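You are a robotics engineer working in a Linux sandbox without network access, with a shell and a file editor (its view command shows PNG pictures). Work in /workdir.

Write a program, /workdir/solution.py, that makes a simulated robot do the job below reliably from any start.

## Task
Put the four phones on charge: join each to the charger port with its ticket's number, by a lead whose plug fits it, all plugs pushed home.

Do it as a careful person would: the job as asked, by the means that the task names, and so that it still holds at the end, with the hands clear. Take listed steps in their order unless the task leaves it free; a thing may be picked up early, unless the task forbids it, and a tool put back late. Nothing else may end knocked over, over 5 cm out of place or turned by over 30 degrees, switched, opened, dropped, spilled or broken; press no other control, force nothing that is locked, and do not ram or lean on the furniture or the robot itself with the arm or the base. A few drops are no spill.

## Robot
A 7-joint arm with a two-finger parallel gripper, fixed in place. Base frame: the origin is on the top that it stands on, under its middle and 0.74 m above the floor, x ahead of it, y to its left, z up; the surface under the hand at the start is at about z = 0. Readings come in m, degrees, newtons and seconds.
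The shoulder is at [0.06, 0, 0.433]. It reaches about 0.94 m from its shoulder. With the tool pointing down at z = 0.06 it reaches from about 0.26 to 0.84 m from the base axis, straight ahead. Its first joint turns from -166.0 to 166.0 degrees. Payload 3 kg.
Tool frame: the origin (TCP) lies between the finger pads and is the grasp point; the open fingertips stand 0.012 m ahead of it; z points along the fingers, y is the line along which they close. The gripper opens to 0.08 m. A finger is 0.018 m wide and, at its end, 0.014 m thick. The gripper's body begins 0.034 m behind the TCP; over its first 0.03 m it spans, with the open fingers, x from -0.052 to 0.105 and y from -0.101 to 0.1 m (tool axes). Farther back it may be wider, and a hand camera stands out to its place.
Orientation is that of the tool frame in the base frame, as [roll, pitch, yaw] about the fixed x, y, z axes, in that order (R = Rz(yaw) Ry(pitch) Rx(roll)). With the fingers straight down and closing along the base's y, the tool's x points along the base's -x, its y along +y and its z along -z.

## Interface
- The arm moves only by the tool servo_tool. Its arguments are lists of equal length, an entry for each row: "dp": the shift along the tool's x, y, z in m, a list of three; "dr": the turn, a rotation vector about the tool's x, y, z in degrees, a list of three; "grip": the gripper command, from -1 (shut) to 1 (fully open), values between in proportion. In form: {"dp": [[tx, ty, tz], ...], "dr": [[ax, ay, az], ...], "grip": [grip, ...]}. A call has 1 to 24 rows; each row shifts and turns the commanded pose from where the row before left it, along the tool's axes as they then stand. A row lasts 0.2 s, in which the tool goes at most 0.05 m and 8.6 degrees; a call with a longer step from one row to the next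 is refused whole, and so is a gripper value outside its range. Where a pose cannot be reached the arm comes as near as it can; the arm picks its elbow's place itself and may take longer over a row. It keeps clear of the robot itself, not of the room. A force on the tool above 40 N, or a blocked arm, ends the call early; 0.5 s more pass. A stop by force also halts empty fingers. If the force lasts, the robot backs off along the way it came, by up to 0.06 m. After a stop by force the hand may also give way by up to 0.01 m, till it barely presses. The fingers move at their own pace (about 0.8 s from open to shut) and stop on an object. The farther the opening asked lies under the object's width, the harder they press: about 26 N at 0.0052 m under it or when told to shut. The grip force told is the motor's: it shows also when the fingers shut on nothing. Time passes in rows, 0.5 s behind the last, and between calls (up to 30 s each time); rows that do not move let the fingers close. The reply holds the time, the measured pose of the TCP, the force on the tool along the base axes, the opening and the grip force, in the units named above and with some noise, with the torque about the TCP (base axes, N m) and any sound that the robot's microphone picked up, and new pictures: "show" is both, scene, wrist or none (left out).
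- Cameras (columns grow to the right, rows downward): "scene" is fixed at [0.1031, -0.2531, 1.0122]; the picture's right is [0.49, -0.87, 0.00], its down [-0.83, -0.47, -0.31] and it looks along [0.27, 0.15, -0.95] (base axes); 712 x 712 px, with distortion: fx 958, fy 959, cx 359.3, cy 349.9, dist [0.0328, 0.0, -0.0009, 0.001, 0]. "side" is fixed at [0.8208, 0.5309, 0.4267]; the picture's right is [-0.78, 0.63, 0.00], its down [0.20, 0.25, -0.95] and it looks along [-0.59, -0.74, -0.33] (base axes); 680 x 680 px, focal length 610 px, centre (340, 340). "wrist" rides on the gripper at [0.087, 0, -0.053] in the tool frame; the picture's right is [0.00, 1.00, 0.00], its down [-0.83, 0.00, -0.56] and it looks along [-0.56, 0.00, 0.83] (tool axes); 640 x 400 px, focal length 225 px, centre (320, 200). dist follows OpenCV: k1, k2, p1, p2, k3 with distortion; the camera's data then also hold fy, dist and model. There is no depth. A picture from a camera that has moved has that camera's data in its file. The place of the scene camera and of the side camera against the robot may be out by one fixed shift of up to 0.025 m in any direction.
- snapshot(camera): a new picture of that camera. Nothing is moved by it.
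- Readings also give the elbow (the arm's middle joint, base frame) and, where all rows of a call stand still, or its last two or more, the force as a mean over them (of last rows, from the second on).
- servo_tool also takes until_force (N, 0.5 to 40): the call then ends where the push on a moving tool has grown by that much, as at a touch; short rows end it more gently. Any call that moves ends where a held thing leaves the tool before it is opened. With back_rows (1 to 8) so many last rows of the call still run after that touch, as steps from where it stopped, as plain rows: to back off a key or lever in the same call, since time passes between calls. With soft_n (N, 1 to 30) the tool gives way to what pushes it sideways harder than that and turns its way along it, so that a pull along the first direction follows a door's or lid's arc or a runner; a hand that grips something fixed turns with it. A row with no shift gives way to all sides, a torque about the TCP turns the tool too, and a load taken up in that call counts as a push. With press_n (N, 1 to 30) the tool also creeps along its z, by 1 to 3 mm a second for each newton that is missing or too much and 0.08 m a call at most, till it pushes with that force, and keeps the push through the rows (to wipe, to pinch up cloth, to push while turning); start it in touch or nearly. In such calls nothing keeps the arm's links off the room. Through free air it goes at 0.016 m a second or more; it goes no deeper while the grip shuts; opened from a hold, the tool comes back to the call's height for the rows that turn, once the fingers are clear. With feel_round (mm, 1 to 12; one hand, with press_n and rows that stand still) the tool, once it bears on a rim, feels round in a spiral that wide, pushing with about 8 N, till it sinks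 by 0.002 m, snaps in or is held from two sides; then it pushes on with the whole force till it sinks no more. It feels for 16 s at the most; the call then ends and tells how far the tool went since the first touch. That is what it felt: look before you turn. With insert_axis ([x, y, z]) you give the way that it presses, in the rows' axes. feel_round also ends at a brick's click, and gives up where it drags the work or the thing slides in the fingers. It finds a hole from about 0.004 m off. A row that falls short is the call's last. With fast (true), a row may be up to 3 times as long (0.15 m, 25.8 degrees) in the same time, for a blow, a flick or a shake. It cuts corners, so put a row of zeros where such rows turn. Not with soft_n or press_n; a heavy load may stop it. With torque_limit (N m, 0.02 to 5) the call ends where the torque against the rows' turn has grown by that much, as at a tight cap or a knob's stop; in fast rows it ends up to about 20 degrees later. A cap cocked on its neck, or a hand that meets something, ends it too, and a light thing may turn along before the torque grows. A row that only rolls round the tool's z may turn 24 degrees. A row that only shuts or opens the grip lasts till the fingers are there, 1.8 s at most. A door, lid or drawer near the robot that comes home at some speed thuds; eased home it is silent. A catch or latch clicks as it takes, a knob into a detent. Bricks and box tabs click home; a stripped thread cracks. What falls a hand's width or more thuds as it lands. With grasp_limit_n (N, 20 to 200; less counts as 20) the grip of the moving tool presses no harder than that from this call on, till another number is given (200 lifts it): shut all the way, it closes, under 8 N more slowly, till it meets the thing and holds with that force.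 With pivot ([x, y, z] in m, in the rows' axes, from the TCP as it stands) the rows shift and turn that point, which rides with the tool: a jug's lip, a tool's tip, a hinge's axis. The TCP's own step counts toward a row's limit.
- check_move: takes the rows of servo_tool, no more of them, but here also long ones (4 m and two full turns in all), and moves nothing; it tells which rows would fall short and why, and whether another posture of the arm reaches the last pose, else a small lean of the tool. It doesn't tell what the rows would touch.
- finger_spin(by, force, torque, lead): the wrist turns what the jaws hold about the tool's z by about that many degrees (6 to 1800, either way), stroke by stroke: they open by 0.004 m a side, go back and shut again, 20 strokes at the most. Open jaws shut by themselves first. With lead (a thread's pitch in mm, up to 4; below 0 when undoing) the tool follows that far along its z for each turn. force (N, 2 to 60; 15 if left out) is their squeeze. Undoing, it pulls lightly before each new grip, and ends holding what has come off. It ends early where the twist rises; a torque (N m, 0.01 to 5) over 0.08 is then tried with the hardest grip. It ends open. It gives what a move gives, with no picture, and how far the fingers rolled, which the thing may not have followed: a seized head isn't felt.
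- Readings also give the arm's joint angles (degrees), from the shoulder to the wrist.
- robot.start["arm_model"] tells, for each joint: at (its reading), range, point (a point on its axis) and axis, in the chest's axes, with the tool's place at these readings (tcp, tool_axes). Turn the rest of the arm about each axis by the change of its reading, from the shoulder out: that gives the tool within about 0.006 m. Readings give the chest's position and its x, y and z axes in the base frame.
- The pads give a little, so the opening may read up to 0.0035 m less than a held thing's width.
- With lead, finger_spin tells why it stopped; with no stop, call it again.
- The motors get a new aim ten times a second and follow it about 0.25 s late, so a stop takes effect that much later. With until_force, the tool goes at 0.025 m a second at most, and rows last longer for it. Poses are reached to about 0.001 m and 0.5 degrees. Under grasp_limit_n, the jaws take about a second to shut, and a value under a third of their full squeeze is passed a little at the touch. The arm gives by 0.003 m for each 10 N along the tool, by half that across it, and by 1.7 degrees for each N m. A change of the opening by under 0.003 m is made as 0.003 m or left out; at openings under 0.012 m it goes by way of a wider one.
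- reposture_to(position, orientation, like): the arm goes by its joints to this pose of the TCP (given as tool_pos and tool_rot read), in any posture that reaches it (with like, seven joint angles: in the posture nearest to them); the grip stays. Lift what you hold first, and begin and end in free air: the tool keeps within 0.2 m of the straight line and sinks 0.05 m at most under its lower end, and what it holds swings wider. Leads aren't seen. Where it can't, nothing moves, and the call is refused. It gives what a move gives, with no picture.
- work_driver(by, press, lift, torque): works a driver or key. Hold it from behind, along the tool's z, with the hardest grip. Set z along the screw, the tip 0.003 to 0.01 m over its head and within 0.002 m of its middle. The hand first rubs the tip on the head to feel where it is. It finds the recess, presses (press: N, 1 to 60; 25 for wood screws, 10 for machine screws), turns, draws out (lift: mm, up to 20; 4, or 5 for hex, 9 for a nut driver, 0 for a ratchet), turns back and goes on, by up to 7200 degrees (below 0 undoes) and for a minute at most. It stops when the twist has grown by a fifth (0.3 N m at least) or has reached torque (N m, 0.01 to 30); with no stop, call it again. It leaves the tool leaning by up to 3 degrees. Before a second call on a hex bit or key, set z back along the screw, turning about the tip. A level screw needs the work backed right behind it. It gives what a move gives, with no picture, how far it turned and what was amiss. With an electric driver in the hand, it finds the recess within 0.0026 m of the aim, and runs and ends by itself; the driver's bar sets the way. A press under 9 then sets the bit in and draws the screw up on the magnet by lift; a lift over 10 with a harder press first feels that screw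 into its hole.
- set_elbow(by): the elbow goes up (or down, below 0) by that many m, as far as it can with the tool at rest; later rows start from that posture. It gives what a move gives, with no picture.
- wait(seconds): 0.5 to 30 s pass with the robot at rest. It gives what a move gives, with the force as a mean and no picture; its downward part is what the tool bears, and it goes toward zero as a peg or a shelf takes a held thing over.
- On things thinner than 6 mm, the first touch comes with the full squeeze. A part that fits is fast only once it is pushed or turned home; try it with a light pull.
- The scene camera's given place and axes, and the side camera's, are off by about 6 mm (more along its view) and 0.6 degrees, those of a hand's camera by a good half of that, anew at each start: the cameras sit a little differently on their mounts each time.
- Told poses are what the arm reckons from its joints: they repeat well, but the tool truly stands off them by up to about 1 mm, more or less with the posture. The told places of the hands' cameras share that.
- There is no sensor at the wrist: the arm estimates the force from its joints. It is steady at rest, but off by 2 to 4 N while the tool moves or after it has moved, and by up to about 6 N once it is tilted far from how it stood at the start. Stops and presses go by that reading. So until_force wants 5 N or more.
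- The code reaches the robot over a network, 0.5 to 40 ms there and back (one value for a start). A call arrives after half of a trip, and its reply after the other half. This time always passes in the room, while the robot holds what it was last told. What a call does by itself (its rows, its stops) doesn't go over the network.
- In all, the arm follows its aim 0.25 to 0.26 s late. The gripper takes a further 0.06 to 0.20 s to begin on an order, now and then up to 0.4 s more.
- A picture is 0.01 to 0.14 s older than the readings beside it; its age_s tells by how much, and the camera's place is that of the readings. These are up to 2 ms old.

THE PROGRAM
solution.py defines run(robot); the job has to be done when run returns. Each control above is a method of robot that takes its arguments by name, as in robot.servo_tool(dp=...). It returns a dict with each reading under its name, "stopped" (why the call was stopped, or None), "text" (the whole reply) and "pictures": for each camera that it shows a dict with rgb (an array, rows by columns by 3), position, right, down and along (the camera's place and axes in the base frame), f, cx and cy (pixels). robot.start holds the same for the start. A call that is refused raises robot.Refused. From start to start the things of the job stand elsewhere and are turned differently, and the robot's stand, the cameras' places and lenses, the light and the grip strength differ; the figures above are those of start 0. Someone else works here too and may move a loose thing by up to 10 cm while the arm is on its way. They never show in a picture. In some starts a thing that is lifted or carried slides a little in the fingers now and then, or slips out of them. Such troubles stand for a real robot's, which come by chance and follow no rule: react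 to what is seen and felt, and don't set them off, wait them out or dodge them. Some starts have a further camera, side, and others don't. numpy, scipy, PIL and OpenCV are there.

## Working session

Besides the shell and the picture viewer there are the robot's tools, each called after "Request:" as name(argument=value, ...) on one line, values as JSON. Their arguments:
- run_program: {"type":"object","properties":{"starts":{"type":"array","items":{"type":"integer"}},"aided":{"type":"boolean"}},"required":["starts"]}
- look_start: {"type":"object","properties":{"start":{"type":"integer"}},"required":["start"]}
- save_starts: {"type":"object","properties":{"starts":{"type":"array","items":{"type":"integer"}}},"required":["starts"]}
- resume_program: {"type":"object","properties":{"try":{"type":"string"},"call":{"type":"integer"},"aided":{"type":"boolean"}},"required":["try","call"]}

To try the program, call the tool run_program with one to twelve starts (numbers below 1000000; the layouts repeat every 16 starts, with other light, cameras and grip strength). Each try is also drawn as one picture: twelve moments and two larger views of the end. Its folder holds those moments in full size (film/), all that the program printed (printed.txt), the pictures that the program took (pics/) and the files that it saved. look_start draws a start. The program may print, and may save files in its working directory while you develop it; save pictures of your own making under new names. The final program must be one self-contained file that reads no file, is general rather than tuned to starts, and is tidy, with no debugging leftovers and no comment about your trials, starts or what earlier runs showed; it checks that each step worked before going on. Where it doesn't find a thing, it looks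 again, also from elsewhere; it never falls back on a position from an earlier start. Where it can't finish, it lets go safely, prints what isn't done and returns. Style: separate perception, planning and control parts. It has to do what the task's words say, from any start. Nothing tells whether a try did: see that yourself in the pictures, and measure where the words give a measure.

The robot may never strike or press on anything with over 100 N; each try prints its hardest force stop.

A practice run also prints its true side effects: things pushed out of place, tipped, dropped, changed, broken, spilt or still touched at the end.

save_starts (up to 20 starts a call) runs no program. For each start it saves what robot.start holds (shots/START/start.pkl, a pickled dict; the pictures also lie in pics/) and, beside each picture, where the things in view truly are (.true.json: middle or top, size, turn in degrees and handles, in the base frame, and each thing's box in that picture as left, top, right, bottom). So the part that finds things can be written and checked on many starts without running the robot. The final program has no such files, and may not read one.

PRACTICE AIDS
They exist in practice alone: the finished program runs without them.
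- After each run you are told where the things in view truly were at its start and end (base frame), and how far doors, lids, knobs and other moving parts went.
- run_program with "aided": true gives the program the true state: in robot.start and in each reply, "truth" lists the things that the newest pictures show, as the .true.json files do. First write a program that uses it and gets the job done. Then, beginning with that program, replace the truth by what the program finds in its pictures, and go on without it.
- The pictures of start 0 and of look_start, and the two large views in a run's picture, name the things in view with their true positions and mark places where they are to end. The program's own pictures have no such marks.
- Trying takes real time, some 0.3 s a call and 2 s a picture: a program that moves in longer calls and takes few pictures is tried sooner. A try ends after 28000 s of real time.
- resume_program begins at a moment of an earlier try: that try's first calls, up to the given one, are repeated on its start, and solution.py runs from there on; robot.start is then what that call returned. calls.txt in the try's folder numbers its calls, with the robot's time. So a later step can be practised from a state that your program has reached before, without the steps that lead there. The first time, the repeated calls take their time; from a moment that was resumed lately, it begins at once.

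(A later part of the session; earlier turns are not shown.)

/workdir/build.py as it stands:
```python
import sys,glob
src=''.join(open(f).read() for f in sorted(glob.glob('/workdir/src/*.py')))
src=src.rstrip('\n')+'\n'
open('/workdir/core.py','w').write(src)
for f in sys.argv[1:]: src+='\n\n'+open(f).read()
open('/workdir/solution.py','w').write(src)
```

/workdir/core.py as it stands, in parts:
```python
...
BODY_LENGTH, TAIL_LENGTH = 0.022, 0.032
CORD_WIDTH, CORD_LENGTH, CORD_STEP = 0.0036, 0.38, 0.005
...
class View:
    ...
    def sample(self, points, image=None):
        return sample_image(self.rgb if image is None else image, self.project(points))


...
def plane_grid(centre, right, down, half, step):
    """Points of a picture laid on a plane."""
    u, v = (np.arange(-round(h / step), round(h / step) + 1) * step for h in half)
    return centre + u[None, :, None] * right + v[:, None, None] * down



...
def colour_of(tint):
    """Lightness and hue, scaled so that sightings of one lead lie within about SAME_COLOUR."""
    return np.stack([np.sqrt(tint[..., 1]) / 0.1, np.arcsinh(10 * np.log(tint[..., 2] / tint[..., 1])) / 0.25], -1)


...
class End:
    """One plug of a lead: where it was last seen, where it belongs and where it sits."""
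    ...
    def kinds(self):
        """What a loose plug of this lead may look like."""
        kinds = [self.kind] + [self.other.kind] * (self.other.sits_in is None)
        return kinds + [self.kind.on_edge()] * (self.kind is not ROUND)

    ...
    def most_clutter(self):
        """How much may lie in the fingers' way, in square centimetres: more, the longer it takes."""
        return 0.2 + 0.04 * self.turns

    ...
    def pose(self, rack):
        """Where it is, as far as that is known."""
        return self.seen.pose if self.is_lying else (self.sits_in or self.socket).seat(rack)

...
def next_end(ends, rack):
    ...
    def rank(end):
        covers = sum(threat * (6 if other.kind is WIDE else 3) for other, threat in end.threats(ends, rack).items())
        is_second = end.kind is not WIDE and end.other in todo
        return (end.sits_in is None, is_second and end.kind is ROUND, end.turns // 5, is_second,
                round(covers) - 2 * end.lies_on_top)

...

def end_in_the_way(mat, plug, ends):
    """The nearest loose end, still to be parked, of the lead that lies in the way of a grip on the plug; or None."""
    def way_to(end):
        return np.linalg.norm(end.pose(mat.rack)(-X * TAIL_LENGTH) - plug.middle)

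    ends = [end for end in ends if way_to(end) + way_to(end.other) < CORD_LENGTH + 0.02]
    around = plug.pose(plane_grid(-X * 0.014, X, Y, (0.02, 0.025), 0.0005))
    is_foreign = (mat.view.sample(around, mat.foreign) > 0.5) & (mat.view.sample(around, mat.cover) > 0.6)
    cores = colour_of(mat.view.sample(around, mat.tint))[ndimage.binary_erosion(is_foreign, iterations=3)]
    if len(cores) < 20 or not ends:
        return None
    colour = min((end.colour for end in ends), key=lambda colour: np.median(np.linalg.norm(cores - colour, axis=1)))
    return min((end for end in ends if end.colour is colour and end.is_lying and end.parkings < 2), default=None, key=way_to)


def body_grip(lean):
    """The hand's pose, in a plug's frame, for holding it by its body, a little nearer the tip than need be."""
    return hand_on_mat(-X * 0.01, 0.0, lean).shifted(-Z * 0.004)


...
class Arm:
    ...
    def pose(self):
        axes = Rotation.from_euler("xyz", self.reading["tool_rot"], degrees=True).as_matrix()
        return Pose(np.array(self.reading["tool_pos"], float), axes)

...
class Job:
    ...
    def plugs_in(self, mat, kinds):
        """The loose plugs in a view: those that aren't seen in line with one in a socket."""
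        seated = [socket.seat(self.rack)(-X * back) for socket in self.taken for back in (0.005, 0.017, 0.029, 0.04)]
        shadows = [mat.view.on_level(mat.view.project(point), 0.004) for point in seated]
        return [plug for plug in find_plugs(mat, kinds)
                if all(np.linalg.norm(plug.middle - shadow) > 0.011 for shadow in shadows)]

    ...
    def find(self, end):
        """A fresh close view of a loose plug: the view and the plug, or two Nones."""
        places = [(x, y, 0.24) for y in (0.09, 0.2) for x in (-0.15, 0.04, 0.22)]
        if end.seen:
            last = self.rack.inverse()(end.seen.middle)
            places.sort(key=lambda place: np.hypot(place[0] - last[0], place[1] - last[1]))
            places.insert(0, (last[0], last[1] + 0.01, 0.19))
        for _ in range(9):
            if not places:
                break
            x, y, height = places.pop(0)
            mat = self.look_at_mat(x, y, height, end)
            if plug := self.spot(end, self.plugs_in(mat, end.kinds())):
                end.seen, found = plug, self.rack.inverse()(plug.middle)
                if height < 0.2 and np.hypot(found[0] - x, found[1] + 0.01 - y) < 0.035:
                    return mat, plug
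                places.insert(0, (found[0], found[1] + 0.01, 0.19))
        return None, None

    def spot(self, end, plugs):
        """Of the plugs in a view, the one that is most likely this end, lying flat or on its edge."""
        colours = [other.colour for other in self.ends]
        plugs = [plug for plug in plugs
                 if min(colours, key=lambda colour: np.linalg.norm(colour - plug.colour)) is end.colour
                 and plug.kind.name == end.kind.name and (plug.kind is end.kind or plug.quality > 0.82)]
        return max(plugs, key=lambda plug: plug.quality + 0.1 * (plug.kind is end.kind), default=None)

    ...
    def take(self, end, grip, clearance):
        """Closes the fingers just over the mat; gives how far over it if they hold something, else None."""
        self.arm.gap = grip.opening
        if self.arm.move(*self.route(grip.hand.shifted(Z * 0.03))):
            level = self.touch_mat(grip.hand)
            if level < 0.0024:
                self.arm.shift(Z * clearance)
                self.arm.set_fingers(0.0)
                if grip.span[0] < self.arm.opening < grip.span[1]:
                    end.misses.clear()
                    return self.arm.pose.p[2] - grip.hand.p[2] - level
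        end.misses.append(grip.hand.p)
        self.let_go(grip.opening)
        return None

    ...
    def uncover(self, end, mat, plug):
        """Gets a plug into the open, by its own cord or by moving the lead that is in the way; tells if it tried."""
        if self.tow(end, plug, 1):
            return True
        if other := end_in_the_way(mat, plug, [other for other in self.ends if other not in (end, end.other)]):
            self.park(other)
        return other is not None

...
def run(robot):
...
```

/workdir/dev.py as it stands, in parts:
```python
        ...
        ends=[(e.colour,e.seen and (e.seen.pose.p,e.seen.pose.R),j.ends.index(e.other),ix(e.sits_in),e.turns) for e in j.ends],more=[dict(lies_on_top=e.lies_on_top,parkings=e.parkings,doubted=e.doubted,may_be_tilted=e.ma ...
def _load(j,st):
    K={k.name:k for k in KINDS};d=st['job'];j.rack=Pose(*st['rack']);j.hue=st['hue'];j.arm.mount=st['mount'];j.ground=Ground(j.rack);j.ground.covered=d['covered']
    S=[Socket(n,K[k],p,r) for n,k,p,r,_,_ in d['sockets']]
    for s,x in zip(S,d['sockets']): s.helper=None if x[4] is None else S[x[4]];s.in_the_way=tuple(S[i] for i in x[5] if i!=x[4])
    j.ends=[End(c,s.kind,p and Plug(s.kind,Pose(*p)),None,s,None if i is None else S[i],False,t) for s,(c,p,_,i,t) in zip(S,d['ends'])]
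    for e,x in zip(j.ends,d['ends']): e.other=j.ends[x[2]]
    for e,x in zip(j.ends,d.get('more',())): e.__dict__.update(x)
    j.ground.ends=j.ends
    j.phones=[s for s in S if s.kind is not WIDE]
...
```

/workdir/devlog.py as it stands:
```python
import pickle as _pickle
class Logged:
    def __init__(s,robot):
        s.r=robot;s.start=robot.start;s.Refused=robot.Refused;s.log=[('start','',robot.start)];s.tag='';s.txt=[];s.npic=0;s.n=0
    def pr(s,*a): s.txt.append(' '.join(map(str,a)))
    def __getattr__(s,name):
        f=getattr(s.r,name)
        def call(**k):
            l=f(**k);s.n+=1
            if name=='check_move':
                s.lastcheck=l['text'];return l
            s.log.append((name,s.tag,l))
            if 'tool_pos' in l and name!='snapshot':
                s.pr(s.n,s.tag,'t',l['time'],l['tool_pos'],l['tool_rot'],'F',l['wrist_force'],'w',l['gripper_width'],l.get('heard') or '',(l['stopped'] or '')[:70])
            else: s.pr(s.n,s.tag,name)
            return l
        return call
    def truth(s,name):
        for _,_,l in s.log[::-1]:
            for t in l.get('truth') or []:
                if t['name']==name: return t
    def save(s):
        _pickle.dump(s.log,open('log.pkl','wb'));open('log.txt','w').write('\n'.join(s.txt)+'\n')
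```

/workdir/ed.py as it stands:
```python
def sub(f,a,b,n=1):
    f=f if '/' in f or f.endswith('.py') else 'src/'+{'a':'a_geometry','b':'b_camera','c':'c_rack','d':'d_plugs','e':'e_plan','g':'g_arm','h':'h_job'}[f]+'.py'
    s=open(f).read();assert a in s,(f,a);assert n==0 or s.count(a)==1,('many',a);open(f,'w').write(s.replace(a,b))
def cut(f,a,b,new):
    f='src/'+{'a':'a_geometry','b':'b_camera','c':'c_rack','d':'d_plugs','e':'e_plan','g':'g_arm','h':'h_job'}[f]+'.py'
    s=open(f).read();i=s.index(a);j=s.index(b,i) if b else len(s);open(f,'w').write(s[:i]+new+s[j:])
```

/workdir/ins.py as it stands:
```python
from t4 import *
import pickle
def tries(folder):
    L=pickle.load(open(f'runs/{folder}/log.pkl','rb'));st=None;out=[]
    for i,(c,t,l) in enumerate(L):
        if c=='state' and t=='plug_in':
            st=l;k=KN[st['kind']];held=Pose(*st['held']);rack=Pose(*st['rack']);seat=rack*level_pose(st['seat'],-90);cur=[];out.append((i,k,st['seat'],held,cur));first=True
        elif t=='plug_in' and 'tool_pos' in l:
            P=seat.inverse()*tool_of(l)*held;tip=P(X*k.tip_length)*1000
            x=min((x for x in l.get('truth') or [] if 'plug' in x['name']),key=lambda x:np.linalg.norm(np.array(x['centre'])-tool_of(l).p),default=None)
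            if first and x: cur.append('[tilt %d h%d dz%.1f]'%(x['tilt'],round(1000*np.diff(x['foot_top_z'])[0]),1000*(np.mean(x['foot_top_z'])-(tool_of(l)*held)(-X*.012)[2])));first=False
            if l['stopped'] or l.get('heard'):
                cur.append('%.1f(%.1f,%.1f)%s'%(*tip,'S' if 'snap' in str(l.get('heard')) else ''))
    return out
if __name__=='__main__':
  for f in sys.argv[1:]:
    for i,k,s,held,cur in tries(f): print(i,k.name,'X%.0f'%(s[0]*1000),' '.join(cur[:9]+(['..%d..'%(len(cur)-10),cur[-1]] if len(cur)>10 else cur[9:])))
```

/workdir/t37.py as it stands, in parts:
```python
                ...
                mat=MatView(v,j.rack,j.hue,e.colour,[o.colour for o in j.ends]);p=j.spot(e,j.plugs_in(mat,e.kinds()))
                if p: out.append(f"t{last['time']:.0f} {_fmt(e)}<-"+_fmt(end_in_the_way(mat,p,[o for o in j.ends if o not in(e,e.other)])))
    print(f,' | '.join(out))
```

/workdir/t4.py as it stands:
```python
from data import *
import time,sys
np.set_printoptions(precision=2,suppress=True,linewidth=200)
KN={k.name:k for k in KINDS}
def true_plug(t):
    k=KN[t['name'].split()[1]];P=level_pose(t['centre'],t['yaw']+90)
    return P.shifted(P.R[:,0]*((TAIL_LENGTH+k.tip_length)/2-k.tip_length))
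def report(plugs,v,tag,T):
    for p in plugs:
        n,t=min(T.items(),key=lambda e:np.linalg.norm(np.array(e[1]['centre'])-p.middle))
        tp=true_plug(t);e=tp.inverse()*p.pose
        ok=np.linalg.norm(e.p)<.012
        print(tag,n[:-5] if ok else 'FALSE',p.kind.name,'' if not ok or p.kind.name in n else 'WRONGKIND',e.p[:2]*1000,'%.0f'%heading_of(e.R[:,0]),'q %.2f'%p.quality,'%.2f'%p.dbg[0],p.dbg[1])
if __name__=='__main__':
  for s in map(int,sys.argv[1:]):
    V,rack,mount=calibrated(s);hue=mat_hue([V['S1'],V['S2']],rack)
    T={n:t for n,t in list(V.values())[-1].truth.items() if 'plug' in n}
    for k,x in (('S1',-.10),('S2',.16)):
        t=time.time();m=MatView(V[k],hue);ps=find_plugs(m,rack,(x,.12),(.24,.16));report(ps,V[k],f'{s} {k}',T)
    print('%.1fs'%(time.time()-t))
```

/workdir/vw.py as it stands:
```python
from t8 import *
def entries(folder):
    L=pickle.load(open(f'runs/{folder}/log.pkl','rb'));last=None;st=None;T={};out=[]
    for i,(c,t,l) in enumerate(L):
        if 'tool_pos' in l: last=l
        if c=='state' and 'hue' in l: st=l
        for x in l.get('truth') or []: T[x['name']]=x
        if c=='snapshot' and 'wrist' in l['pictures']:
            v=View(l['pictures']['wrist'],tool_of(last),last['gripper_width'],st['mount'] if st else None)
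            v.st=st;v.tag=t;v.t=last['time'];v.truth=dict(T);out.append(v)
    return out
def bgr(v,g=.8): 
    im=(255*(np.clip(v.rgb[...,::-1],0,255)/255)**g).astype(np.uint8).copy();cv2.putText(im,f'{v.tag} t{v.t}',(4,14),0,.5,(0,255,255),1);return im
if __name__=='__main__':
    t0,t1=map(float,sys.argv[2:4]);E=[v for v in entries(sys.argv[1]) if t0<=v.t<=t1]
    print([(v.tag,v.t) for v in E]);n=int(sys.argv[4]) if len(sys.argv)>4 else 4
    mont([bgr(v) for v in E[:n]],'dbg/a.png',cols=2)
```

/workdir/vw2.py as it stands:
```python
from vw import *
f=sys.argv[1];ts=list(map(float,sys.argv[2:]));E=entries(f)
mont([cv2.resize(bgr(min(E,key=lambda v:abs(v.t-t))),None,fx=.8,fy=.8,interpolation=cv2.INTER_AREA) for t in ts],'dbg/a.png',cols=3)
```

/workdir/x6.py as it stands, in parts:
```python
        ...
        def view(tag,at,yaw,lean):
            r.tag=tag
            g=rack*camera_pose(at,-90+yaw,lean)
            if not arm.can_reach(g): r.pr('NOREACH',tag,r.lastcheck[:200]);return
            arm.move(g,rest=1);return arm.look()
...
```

```bash
cd /workdir && export OMP_NUM_THREADS=1 && python3 sm.py 025_start96 | cut -c1-210
```

```text
== 025_start96

0 t205 wide[10, -12]: PARK(wide,[11, -4]) (0.4105, -0.1261 -138,q0.88) TOW
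6 t211 wide[10, -12]: PARK(wide,[11, -4]) (0.41, -0.1262 -138,q0.89) TOW
12 t217 wide[10, -12]: (0.2655, -0.0228 -115,q0.99) take[8,h-115,at -16]=0.0011 in=True
39 t251 flat[10, -12]: (0.2166, -0.0034 -171,q0.99) take[32,h-171,at -19]=0.0007 in=True
63 t289 flat[10, -12]: out in=False LAY_DOWN
115 t359 flat[10, -12]: (0.4689, -0.2036 -101,q0.99) FLATTEN
124 t373 flat[10, -12]: (0.4686, -0.2047 -100,q0.98) take[8,h-100,at -16]=0.0011 roll -10.0 in=True
153 t410 flat[10, -12]: out in=False LAY_DOWN
202 t474 wide[11, -4]: (0.4101, -0.1259 -139,q0.89) TOW TOW take[6,h-164,along 30]=0.0000
230 t509 wide[11, -4]: (0.4266, -0.1 -177,q0.88) TOW TOW take[6,h-180,along 26]=0.0000
259 t553 wide[11, -4]: (0.5664, -0.1329 141,q0.91) take[8,h141,at -34]=0.0000 in=True
286 t586 round[11, -4]: (0.4986, -0.077 156,q0.67) TOW PARK(flat,[10, -12]) (0.4538, -0.2462 -106,q0.97) take[8,h-106,at -34]=None
317 t625 round[11, -4]: (0.489, -0.0713 154,q0.66) TOW PARK(flat,[10, -12]) (0.4537, -0.2468 -105,q0.96) TOW
329 t636 round[11, -4]: (0.4986, -0.0773 156,q0.69) TOW TOW
347 t649 round[11, -4]: (0.4988, -0.0772 156,q0.68) TOW TOW
380 t677 round[11, -4]: NOTFOUND TOW
437 t722 round[11, -4]: (0.4987, -0.0771 156,q0.70) TOW TOW
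467 t746 round[11, -4]: (0.4986, -0.0773 156,q0.69) TOW TOW
485 t758 round[11, -4]: NOTFOUND TOW
542 t806 round[11, -4]: (0.4912, -0.0726 146,q0.60) TOW TOW
560 t818 round[11, -4]: (0.4998, -0.0776 -23,q0.62) TOW TOW
569 t825 flat[10, -12]: (0.4537, -0.247 -105,q0.96) FLATTEN=False TOW TOW take[6,h-142,along 28]=0.0000
597 t862 flat[10, -12]: untwist (0.4452, -0.2027 -82,q0.90) FLATTEN=False take[8,h-124,at 7M]=-0.0001 !!SLIP(608)
611 t881 flat[10, -12]: (0.4788, -0.1939 -72,q0.97) FLATTEN
623 t900 flat[10, -12]: (0.4796, -0.1953 -71,q0.97) TOW take[6,h-30,along 2]=-0.0001
646 t945 flat[10, -12]: untwist (0.3551, -0.1162 -76,q0.97) take[8,h-76,at -16]=0.0012 in=True
671 t980 flat[10, -12]: out in=True untwist
693 t1012 flat[14, -6]: (0.5309, -0.2779 -97,q0.98) take[8,h-97,at -16]=0.0008 in=True
717 t1046 round[11, -4]: (0.5029, -0.1267 130,q0.85) TOW TOW take[6,h-166,along 34]=None
744 t1071 round[11, -4]: (0.5032, -0.1272 130,q0.84) TOW TOW take[6,h-158,along 32]=None
768 t1093 round[11, -4]: (0.5032, -0.1269 131,q0.81) TOW TOW
786 t1105 round[11, -4]: (0.5029, -0.1267 131,q0.81) TOW TOW
804 t1118 round[11, -4]: (0.5031, -0.1272 131,q0.83) TOW TOW
822 t1130 round[11, -4]: (0.5032, -0.1271 131,q0.82) TOW TOW take[6,h-148,along 30]=None
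844 t1149 round[11, -4]: (0.5031, -0.1303 131,q0.79) TOW TOW
862 t1162 round[11, -4]: (0.5032, -0.1301 131,q0.79) TOW take[8,h-63,at -31M]=None
877 t1180 round[11, -4]: (0.4966, -0.1257 103,q0.76) TOW TOW take[25,h175,along 34]=None
899 t1200 round[11, -4]: (0.5198, -0.1369 -76,q0.77) TOW take[6,h-84,along 6]=None untwist review=True
```

```bash
cd /workdir && export OMP_NUM_THREADS=1 && python3 vw2.py 025_start96 476 511 555 588 864 1048 1095 1182 1202; awk '/call 63 /,/call 115 /' runs/025_start96/log.txt | cut -c1-150 | head -24; python3 ins.py 025_start96 2>&1 | head -40
```

```text
>> advance [End(flat,[10, -12])] call 63 t 289.4
65 draw_out t 291.3 [0.5103, -0.336, 0.064] [157.6, -9.4, -130.8] F [-1.0, 0.3, -0.7] w 0.0198  
66 draw_out t 293.0 [0.5015, -0.3312, 0.0407] [157.7, -9.4, -131.4] F [-1.4, -0.2, -0.3] w 0.0198  
67 draw_out t 294.1 [0.5014, -0.3312, 0.0407] [157.7, -9.4, -131.4] F [-1.3, -0.3, -0.1] w 0.004  
68 draw_out t 296.4 [0.5224, -0.3105, 0.0408] [157.7, -9.4, -131.4] F [-0.9, 0.2, -0.4] w 0.004 pop 
<< draw_out  = P[30.9, -0.5, 11.6]
70 carry t 300.7 [0.2659, -0.0086, 0.0644] [157.6, -9.4, -131.4] F [-0.9, 0.1, -0.5] w 0.004  
71 carry snapshot
72 carry t 301.6 [0.2486, -0.0251, 0.064] [157.7, -9.4, -131.4] F [-0.5, 0.5, -0.8] w 0.004  
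73 carry snapshot
<< measure_held  = roll 0.0
74 plug_in t 303.1 [0.2341, -0.0457, 0.0398] [157.7, -9.3, -131.4] F [-0.4, -0.5, -1.0] w 0.004  
75 plug_in t 305.1 [0.2302, -0.0499, 0.0404] [157.7, -9.3, -131.4] F [0.6, 0.2, 0.1] w 0.004  stopped in row 7: the force on the tool changed by as mu
76 plug_in t 306.0 [0.2298, -0.0453, 0.0404] [157.7, -9.4, -131.4] F [0.6, 0.1, -0.1] w 0.004  
77 plug_in t 308.0 [0.2262, -0.0495, 0.0405] [157.8, -9.1, -131.4] F [0.3, -0.3, 0.1] w 0.004  stopped in row 8: the force on the tool changed by as m
78 plug_in t 309.3 [0.2263, -0.0497, 0.0407] [157.8, -9.0, -131.4] F [0.9, 0.2, -1.0] w 0.004  stopped in row 4: the force on the tool changed by as m
79 plug_in t 310.2 [0.2291, -0.0454, 0.0405] [157.8, -9.1, -131.4] F [-0.6, -0.7, 0.2] w 0.004  
80 plug_in t 312.1 [0.2259, -0.0492, 0.0405] [157.8, -9.1, -131.4] F [0.1, 0.7, -0.7] w 0.004  stopped in row 7: the force on the tool changed by as m
81 plug_in t 313.4 [0.2261, -0.0495, 0.0407] [157.8, -9.0, -131.4] F [0.6, 0.1, -0.9] w 0.004  stopped in row 4: the force on the tool changed by as m
82 plug_in t 314.4 [0.2298, -0.0453, 0.0416] [157.8, -9.1, -131.3] F [-1.4, 0.1, -0.4] w 0.004  
83 plug_in t 316.2 [0.2265, -0.049, 0.0418] [157.8, -9.1, -131.4] F [-0.4, 0.3, -1.1] w 0.004  stopped in row 7: the force on the tool changed by as m
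84 plug_in t 317.6 [0.2263, -0.0489, 0.0416] [157.9, -8.9, -131.2] F [0.3, 0.2, -1.3] w 0.004  stopped in row 5: the force on the tool changed by as m
85 plug_in t 318.5 [0.2294, -0.0449, 0.0414] [157.7, -9.4, -131.6] F [-1.3, 0.3, -1.0] w 0.004  
86 plug_in t 320.2 [0.2264, -0.0483, 0.0412] [157.7, -9.4, -131.6] F [-0.6, -0.5, -1.4] w 0.004  stopped in row 6: the force on the tool changed by as
25 wide X17 [tilt 90 h9 dz-0.2] 0.8(3.1,-0.3) 3.7(0.1,-0.1) 9.9(0.4,-0.0)S
49 flat X197 [tilt 90 h7 dz-0.7] 0.7(3.1,0.1) 3.7(0.5,-0.3) 7.5(0.4,-0.3)S
67 flat X-197 [tilt 91 h10 dz-0.1] -1.7(3.8,-0.4) 0.9(0.7,-0.4) 0.9(1.0,-0.3) 0.9(0.3,-0.4) 0.9(0.7,-0.3) 0.3(0.6,0.9) 0.4(0.5,0.5) -0.1(-0.1,0.5) ..11.. -1.6(0.4,1.7)
129 flat X197 [tilt 95 h11 dz1.1] 2.1(3.6,0.1) 2.0(0.3,0.0) 2.1(-0.5,0.0) 4.8(0.1,-2.1) 8.5(-0.0,-1.9)S
151 flat X-197 [tilt 92 h9 dz-0.2] -1.6(2.7,-0.3) -1.9(0.2,0.3) -1.4(0.2,0.4) -1.7(-0.2,-0.3) -1.7(0.4,-0.7) -1.9(0.1,2.0) -1.6(-0.3,0.8) -1.8(-0.2,-1.0) ..8.. -1.8(-0.5,0.3)
246 wide X-51 [tilt 91 h10 dz1.0] 2.2(3.6,0.2) 4.1(0.8,0.0) 11.0(0.7,-0.3)S
529 flat X197 [tilt 90 h8 dz-0.6] 1.3(3.3,0.0) 3.8(-0.0,-0.1) 7.8(0.2,0.2)S
547 flat X-197 [tilt 91 h9 dz-0.5] -0.9(3.9,-0.1) 1.0(0.4,-0.2) 5.4(0.9,0.1)S
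572 flat X197 [tilt 90 h8 dz-0.5] 1.9(3.2,0.1) 4.7(-0.1,0.4) 8.2(0.2,0.4)S
```

View /workdir/dbg/a.png

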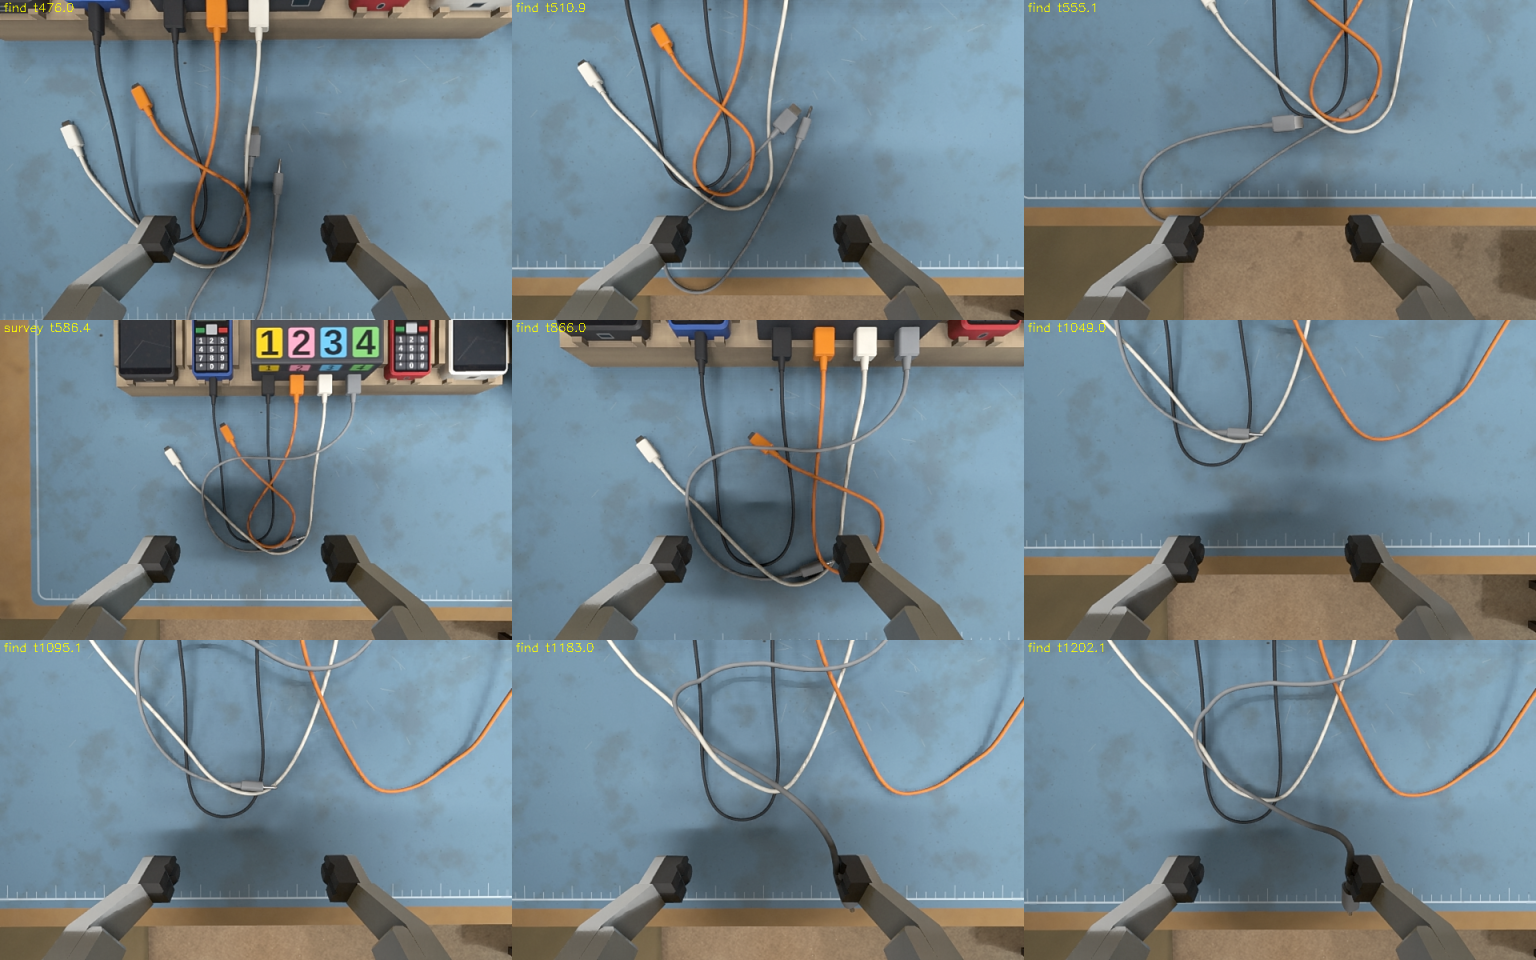

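```bash
cd /workdir && export OMP_NUM_THREADS=1 && python3 - <<'E'
import glob,re,collections,subprocess
F=[f.split('/')[1] for f in sorted(glob.glob('runs/0[12][0-9]_start*/log.txt')) if int(f.split('/')[1][:3])>=16]
o=subprocess.run(['python3','sm.py',*F],capture_output=True,text=True).stdout
for blk in o.split('== ')[1:]:
    r=re.search(r'roll_for \[phone 2\] = (\S+)',blk);x=re.findall(r' out( \w+_\w+)? in=(\w)',blk)
    if x: print(blk.split()[0][-2:]+':'+(r[1][:3] if r else '')+''.join(b.lower() if a else b for a,b in x),end=' ')
print()
for f in F:
    L=open(f'runs/{f}/log.txt').read().split('\n')
    for i,l in enumerate(L):
        m=re.match(r'<< take \[End\((\w+),.*Grip\(lean (-?\d+),h.*?,(at -?\d+M?|along \d+).*= None',l)
        if m and 'at -35' not in l:
            k=next((k for k in range(i-1,i-9,-1) if L[k].startswith('<< touch_mat')),None)
            ws=[re.search(r' w ([\d.]+)',x)[1] for x in L[k:i] if ' w ' in x] if k else None
            print(f[-2:],m[1],m[2],m[3],k and L[k].split()[-1],ws and min(ws),end=' | ')
E
```

```text
67:-38T 69:-22T 70:-38T 75:-38T 76:-38T 78:-22T 64:-22T 65:-22T 66:-38T 68:-22T 77:-22T 85:-22T 64:T 71:-22T 72:-22T 73:-22TT 74:-38T 79:-22T 83:-38T 84:-22T 86:-38T 89:-22T 90:-38fT 91:-38T 92:-38T 93:-22T 95:-22T 96:-22T 97:-22T 98:-38T 96:FFT 
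67 wide 8 at -34M 0.0060 0.0273 | 69 flat 6 along 6 0.0003 0.0 | 69 flat 6 along 4 0.0003 0.0 | 69 flat 6 along 8 0.0005 0.0 | 69 flat 6 along 10 0.0003 0.0 | 69 flat 6 along 12 0.0004 0.0 | 69 flat 6 along 14 0.0005 0.0 | 64 round 8 at -5M 0.0005 0.0018 | 64 round 8 at -16 0.0031 0.0154 | 64 round 8 at -34 0.0029 0.0126 | 64 round 8 at -24M 0.0030 0.0157 | 65 flat 32 at -37M 0.0002 0.0006 | 77 wide 8 at -24M 0.0004 0.0042 | 77 wide 32 at -19 -0.0000 0.0 | 77 wide 8 at -16 0.0035 0.023 | 72 flat 32 at -37 0.0002 0.0018 | 73 round 6 along 20 0.0033 0.0142 | 73 round 6 along 12 0.0031 0.0139 | 73 round 6 along 6 0.0031 0.0137 | 74 wide 8 at -13M 0.0009 0.0235 | 74 wide 8 at -16 0.0037 0.0232 | 86 flat 8 at -34M 0.0032 0.024 | 86 wide 8 at -24M 0.0051 0.0375 | 86 wide 8 at -31M 0.0085 0.0275 | 89 flat 20 at -17 0.0001 0.0 | 95 wide 8 at -16 0.0029 0.0229 | 96 flat 8 at -34 0.0039 0.0126 | 96 round 6 along 34 0.0002 0.0 | 96 round 6 along 32 0.0006 0.0 | 96 round 6 along 30 0.0035 0.0144 | 96 round 8 at -31M 0.0004 0.0025 | 96 round 25 along 34 0.0105 0.032 | 96 round 6 along 6 0.0033 0.0137 | 
```

```bash
cd /workdir && export OMP_NUM_THREADS=1 && python3 - <<'E'
from ed import *
sub('e','return 0.2 + 0.04 * self.turns','return 0.2 * 1.16 ** self.turns')
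sub('e','end.turns // 5','end.turns // 8')
cut('e','def end_in_the_way','def body_grip','''def end_in_the_way(mat, plug, end, ends):
    """The nearest loose end, still to be parked, of the lead that lies in the way of a grip on the plug; or None."""
    def way_to(other):
        return np.linalg.norm(other.pose(mat.rack)(-X * BODY_LENGTH) - plug.middle)

    movable = [other for other in ends if other.is_lying and other.parkings < 2]
    if end.other in movable and way_to(end.other) < 0.035:
        return end.other
    colours = [other.colour for other in ends
               if other.colour is not end.colour and way_to(other) + way_to(other.other) < CORD_LENGTH + 0.03]
    around = plug.pose(plane_grid(-X * 0.014, X, Y, (0.02, 0.025), 0.0005))
    is_foreign = (mat.view.sample(around, mat.foreign) > 0.5) & (mat.view.sample(around, mat.cover) > 0.6)
    cores = colour_of(mat.view.sample(around, mat.tint))[ndimage.binary_erosion(is_foreign, iterations=3)]
    if len(cores) < 20 or not colours:
        return None
    colour = min(colours, key=lambda colour: np.median(np.linalg.norm(cores - colour, axis=1)))
    return min((other for other in movable if other.colour is colour), default=None, key=way_to)


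''')
sub('h','end_in_the_way(mat, plug, [other for other in self.ends if other not in (end, end.other)])','end_in_the_way(mat, plug, end, self.ends)')
sub('h','''            if plug := self.spot(end, self.plugs_in(mat, end.kinds())):
''','''            plugs = self.plugs_in(mat, end.kinds())
            if end.other.is_lying:
                end.other.seen = self.spot(end.other, plugs) or end.other.seen
            if plug := self.spot(end, plugs):
''')
sub('h','''        """Closes the fingers just over the mat; gives how far over it if they hold something, else None."""
''','''        """Closes the fingers just over the mat; gives how far over it if they hold something, else None.

        Fingers that come to stand on a cord can still take a plug, but only to move it.
        """
''')
sub('h','''            if level < 0.0024:
                self.arm.shift''','''            if level > 0.0024:
                grip.width = 0.0
            if level < (0.0045 if grip.held else 0.0024):
                self.arm.shift''')
sub('dev.py',"def _load(j,st):\n","def _load(j,st):\n    _c={}\n")
sub('dev.py',"j.ends=[End(c,s.kind","j.ends=[End(_c.setdefault(tuple(c),c),s.kind")
sub('t37.py',"end_in_the_way(mat,p,[o for o in j.ends if o not in(e,e.other)])","end_in_the_way(mat,p,e,j.ends)")
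E
python3 build.py devlog.py dev.py; python3 t37.py 023_start90 024_start96 025_start96 2>&1 | cut -c1-900; python3 -m pyflakes core.py 2>&1 | head
```

```text
023_start90 leads 4 None | leads 12 8 | t72 End(wide,[7, -5])<-End(flat,[14, -6]) | t103 End(wide,[7, -5])<-End(round,[7, -5]) | t132 End(wide,[7, -5])<-End(round,[7, -5]) | t160 End(wide,[7, -5])<-End(round,[7, -5]) | t196 End(wide,[7, -5])<-End(round,[7, -5])
024_start96 leads 6 None | leads 12 8 | t118 End(wide,[11, -4])<-End(flat,[14, -6]) | t180 End(wide,[11, -4])<-End(flat,[14, -6]) | t207 End(wide,[11, -4])<-None | t244 End(wide,[14, -6])<-End(wide,[11, -4]) | t300 End(wide,[10, -12])<-None | t306 End(wide,[10, -12])<-None | t406 End(flat,[10, -12])<-None | t586 End(wide,[11, -4])<-None
025_start96 t207 End(wide,[10, -12])<-None | t213 End(wide,[10, -12])<-None | t476 End(wide,[11, -4])<-None | t511 End(wide,[11, -4])<-None | t609 End(round,[11, -4])<-End(flat,[10, -12]) | t627 End(round,[11, -4])<-End(flat,[10, -12]) | t638 End(round,[11, -4])<-None | t667 End(round,[11, -4])<-None | t736 End(round,[11, -4])<-None | t748 End(round,[11, -4])<-None | t808 End(round,[11, -4])<-None | t821 End(round,[11, -4])<-None | t827 End(flat,[10, -12])<-None | t902 End(flat,[10, -12])<-None | t1052 End(round,[11, -4])<-None | t1074 End(round,[11, -4])<-None | t1095 End(round,[11, -4])<-None | t1108 End(round,[11, -4])<-None | t1120 End(round,[11, -4])<-None | t1133 End(round,[11, -4])<-None | t1152 End(round,[11, -4])<-None | t1166 End(round,[11, -4])<-None | t1183 End(round,[11, -4])<-None | t1202 End(round,[11, -4])<-None
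python3.13: No module named pyflakes
```

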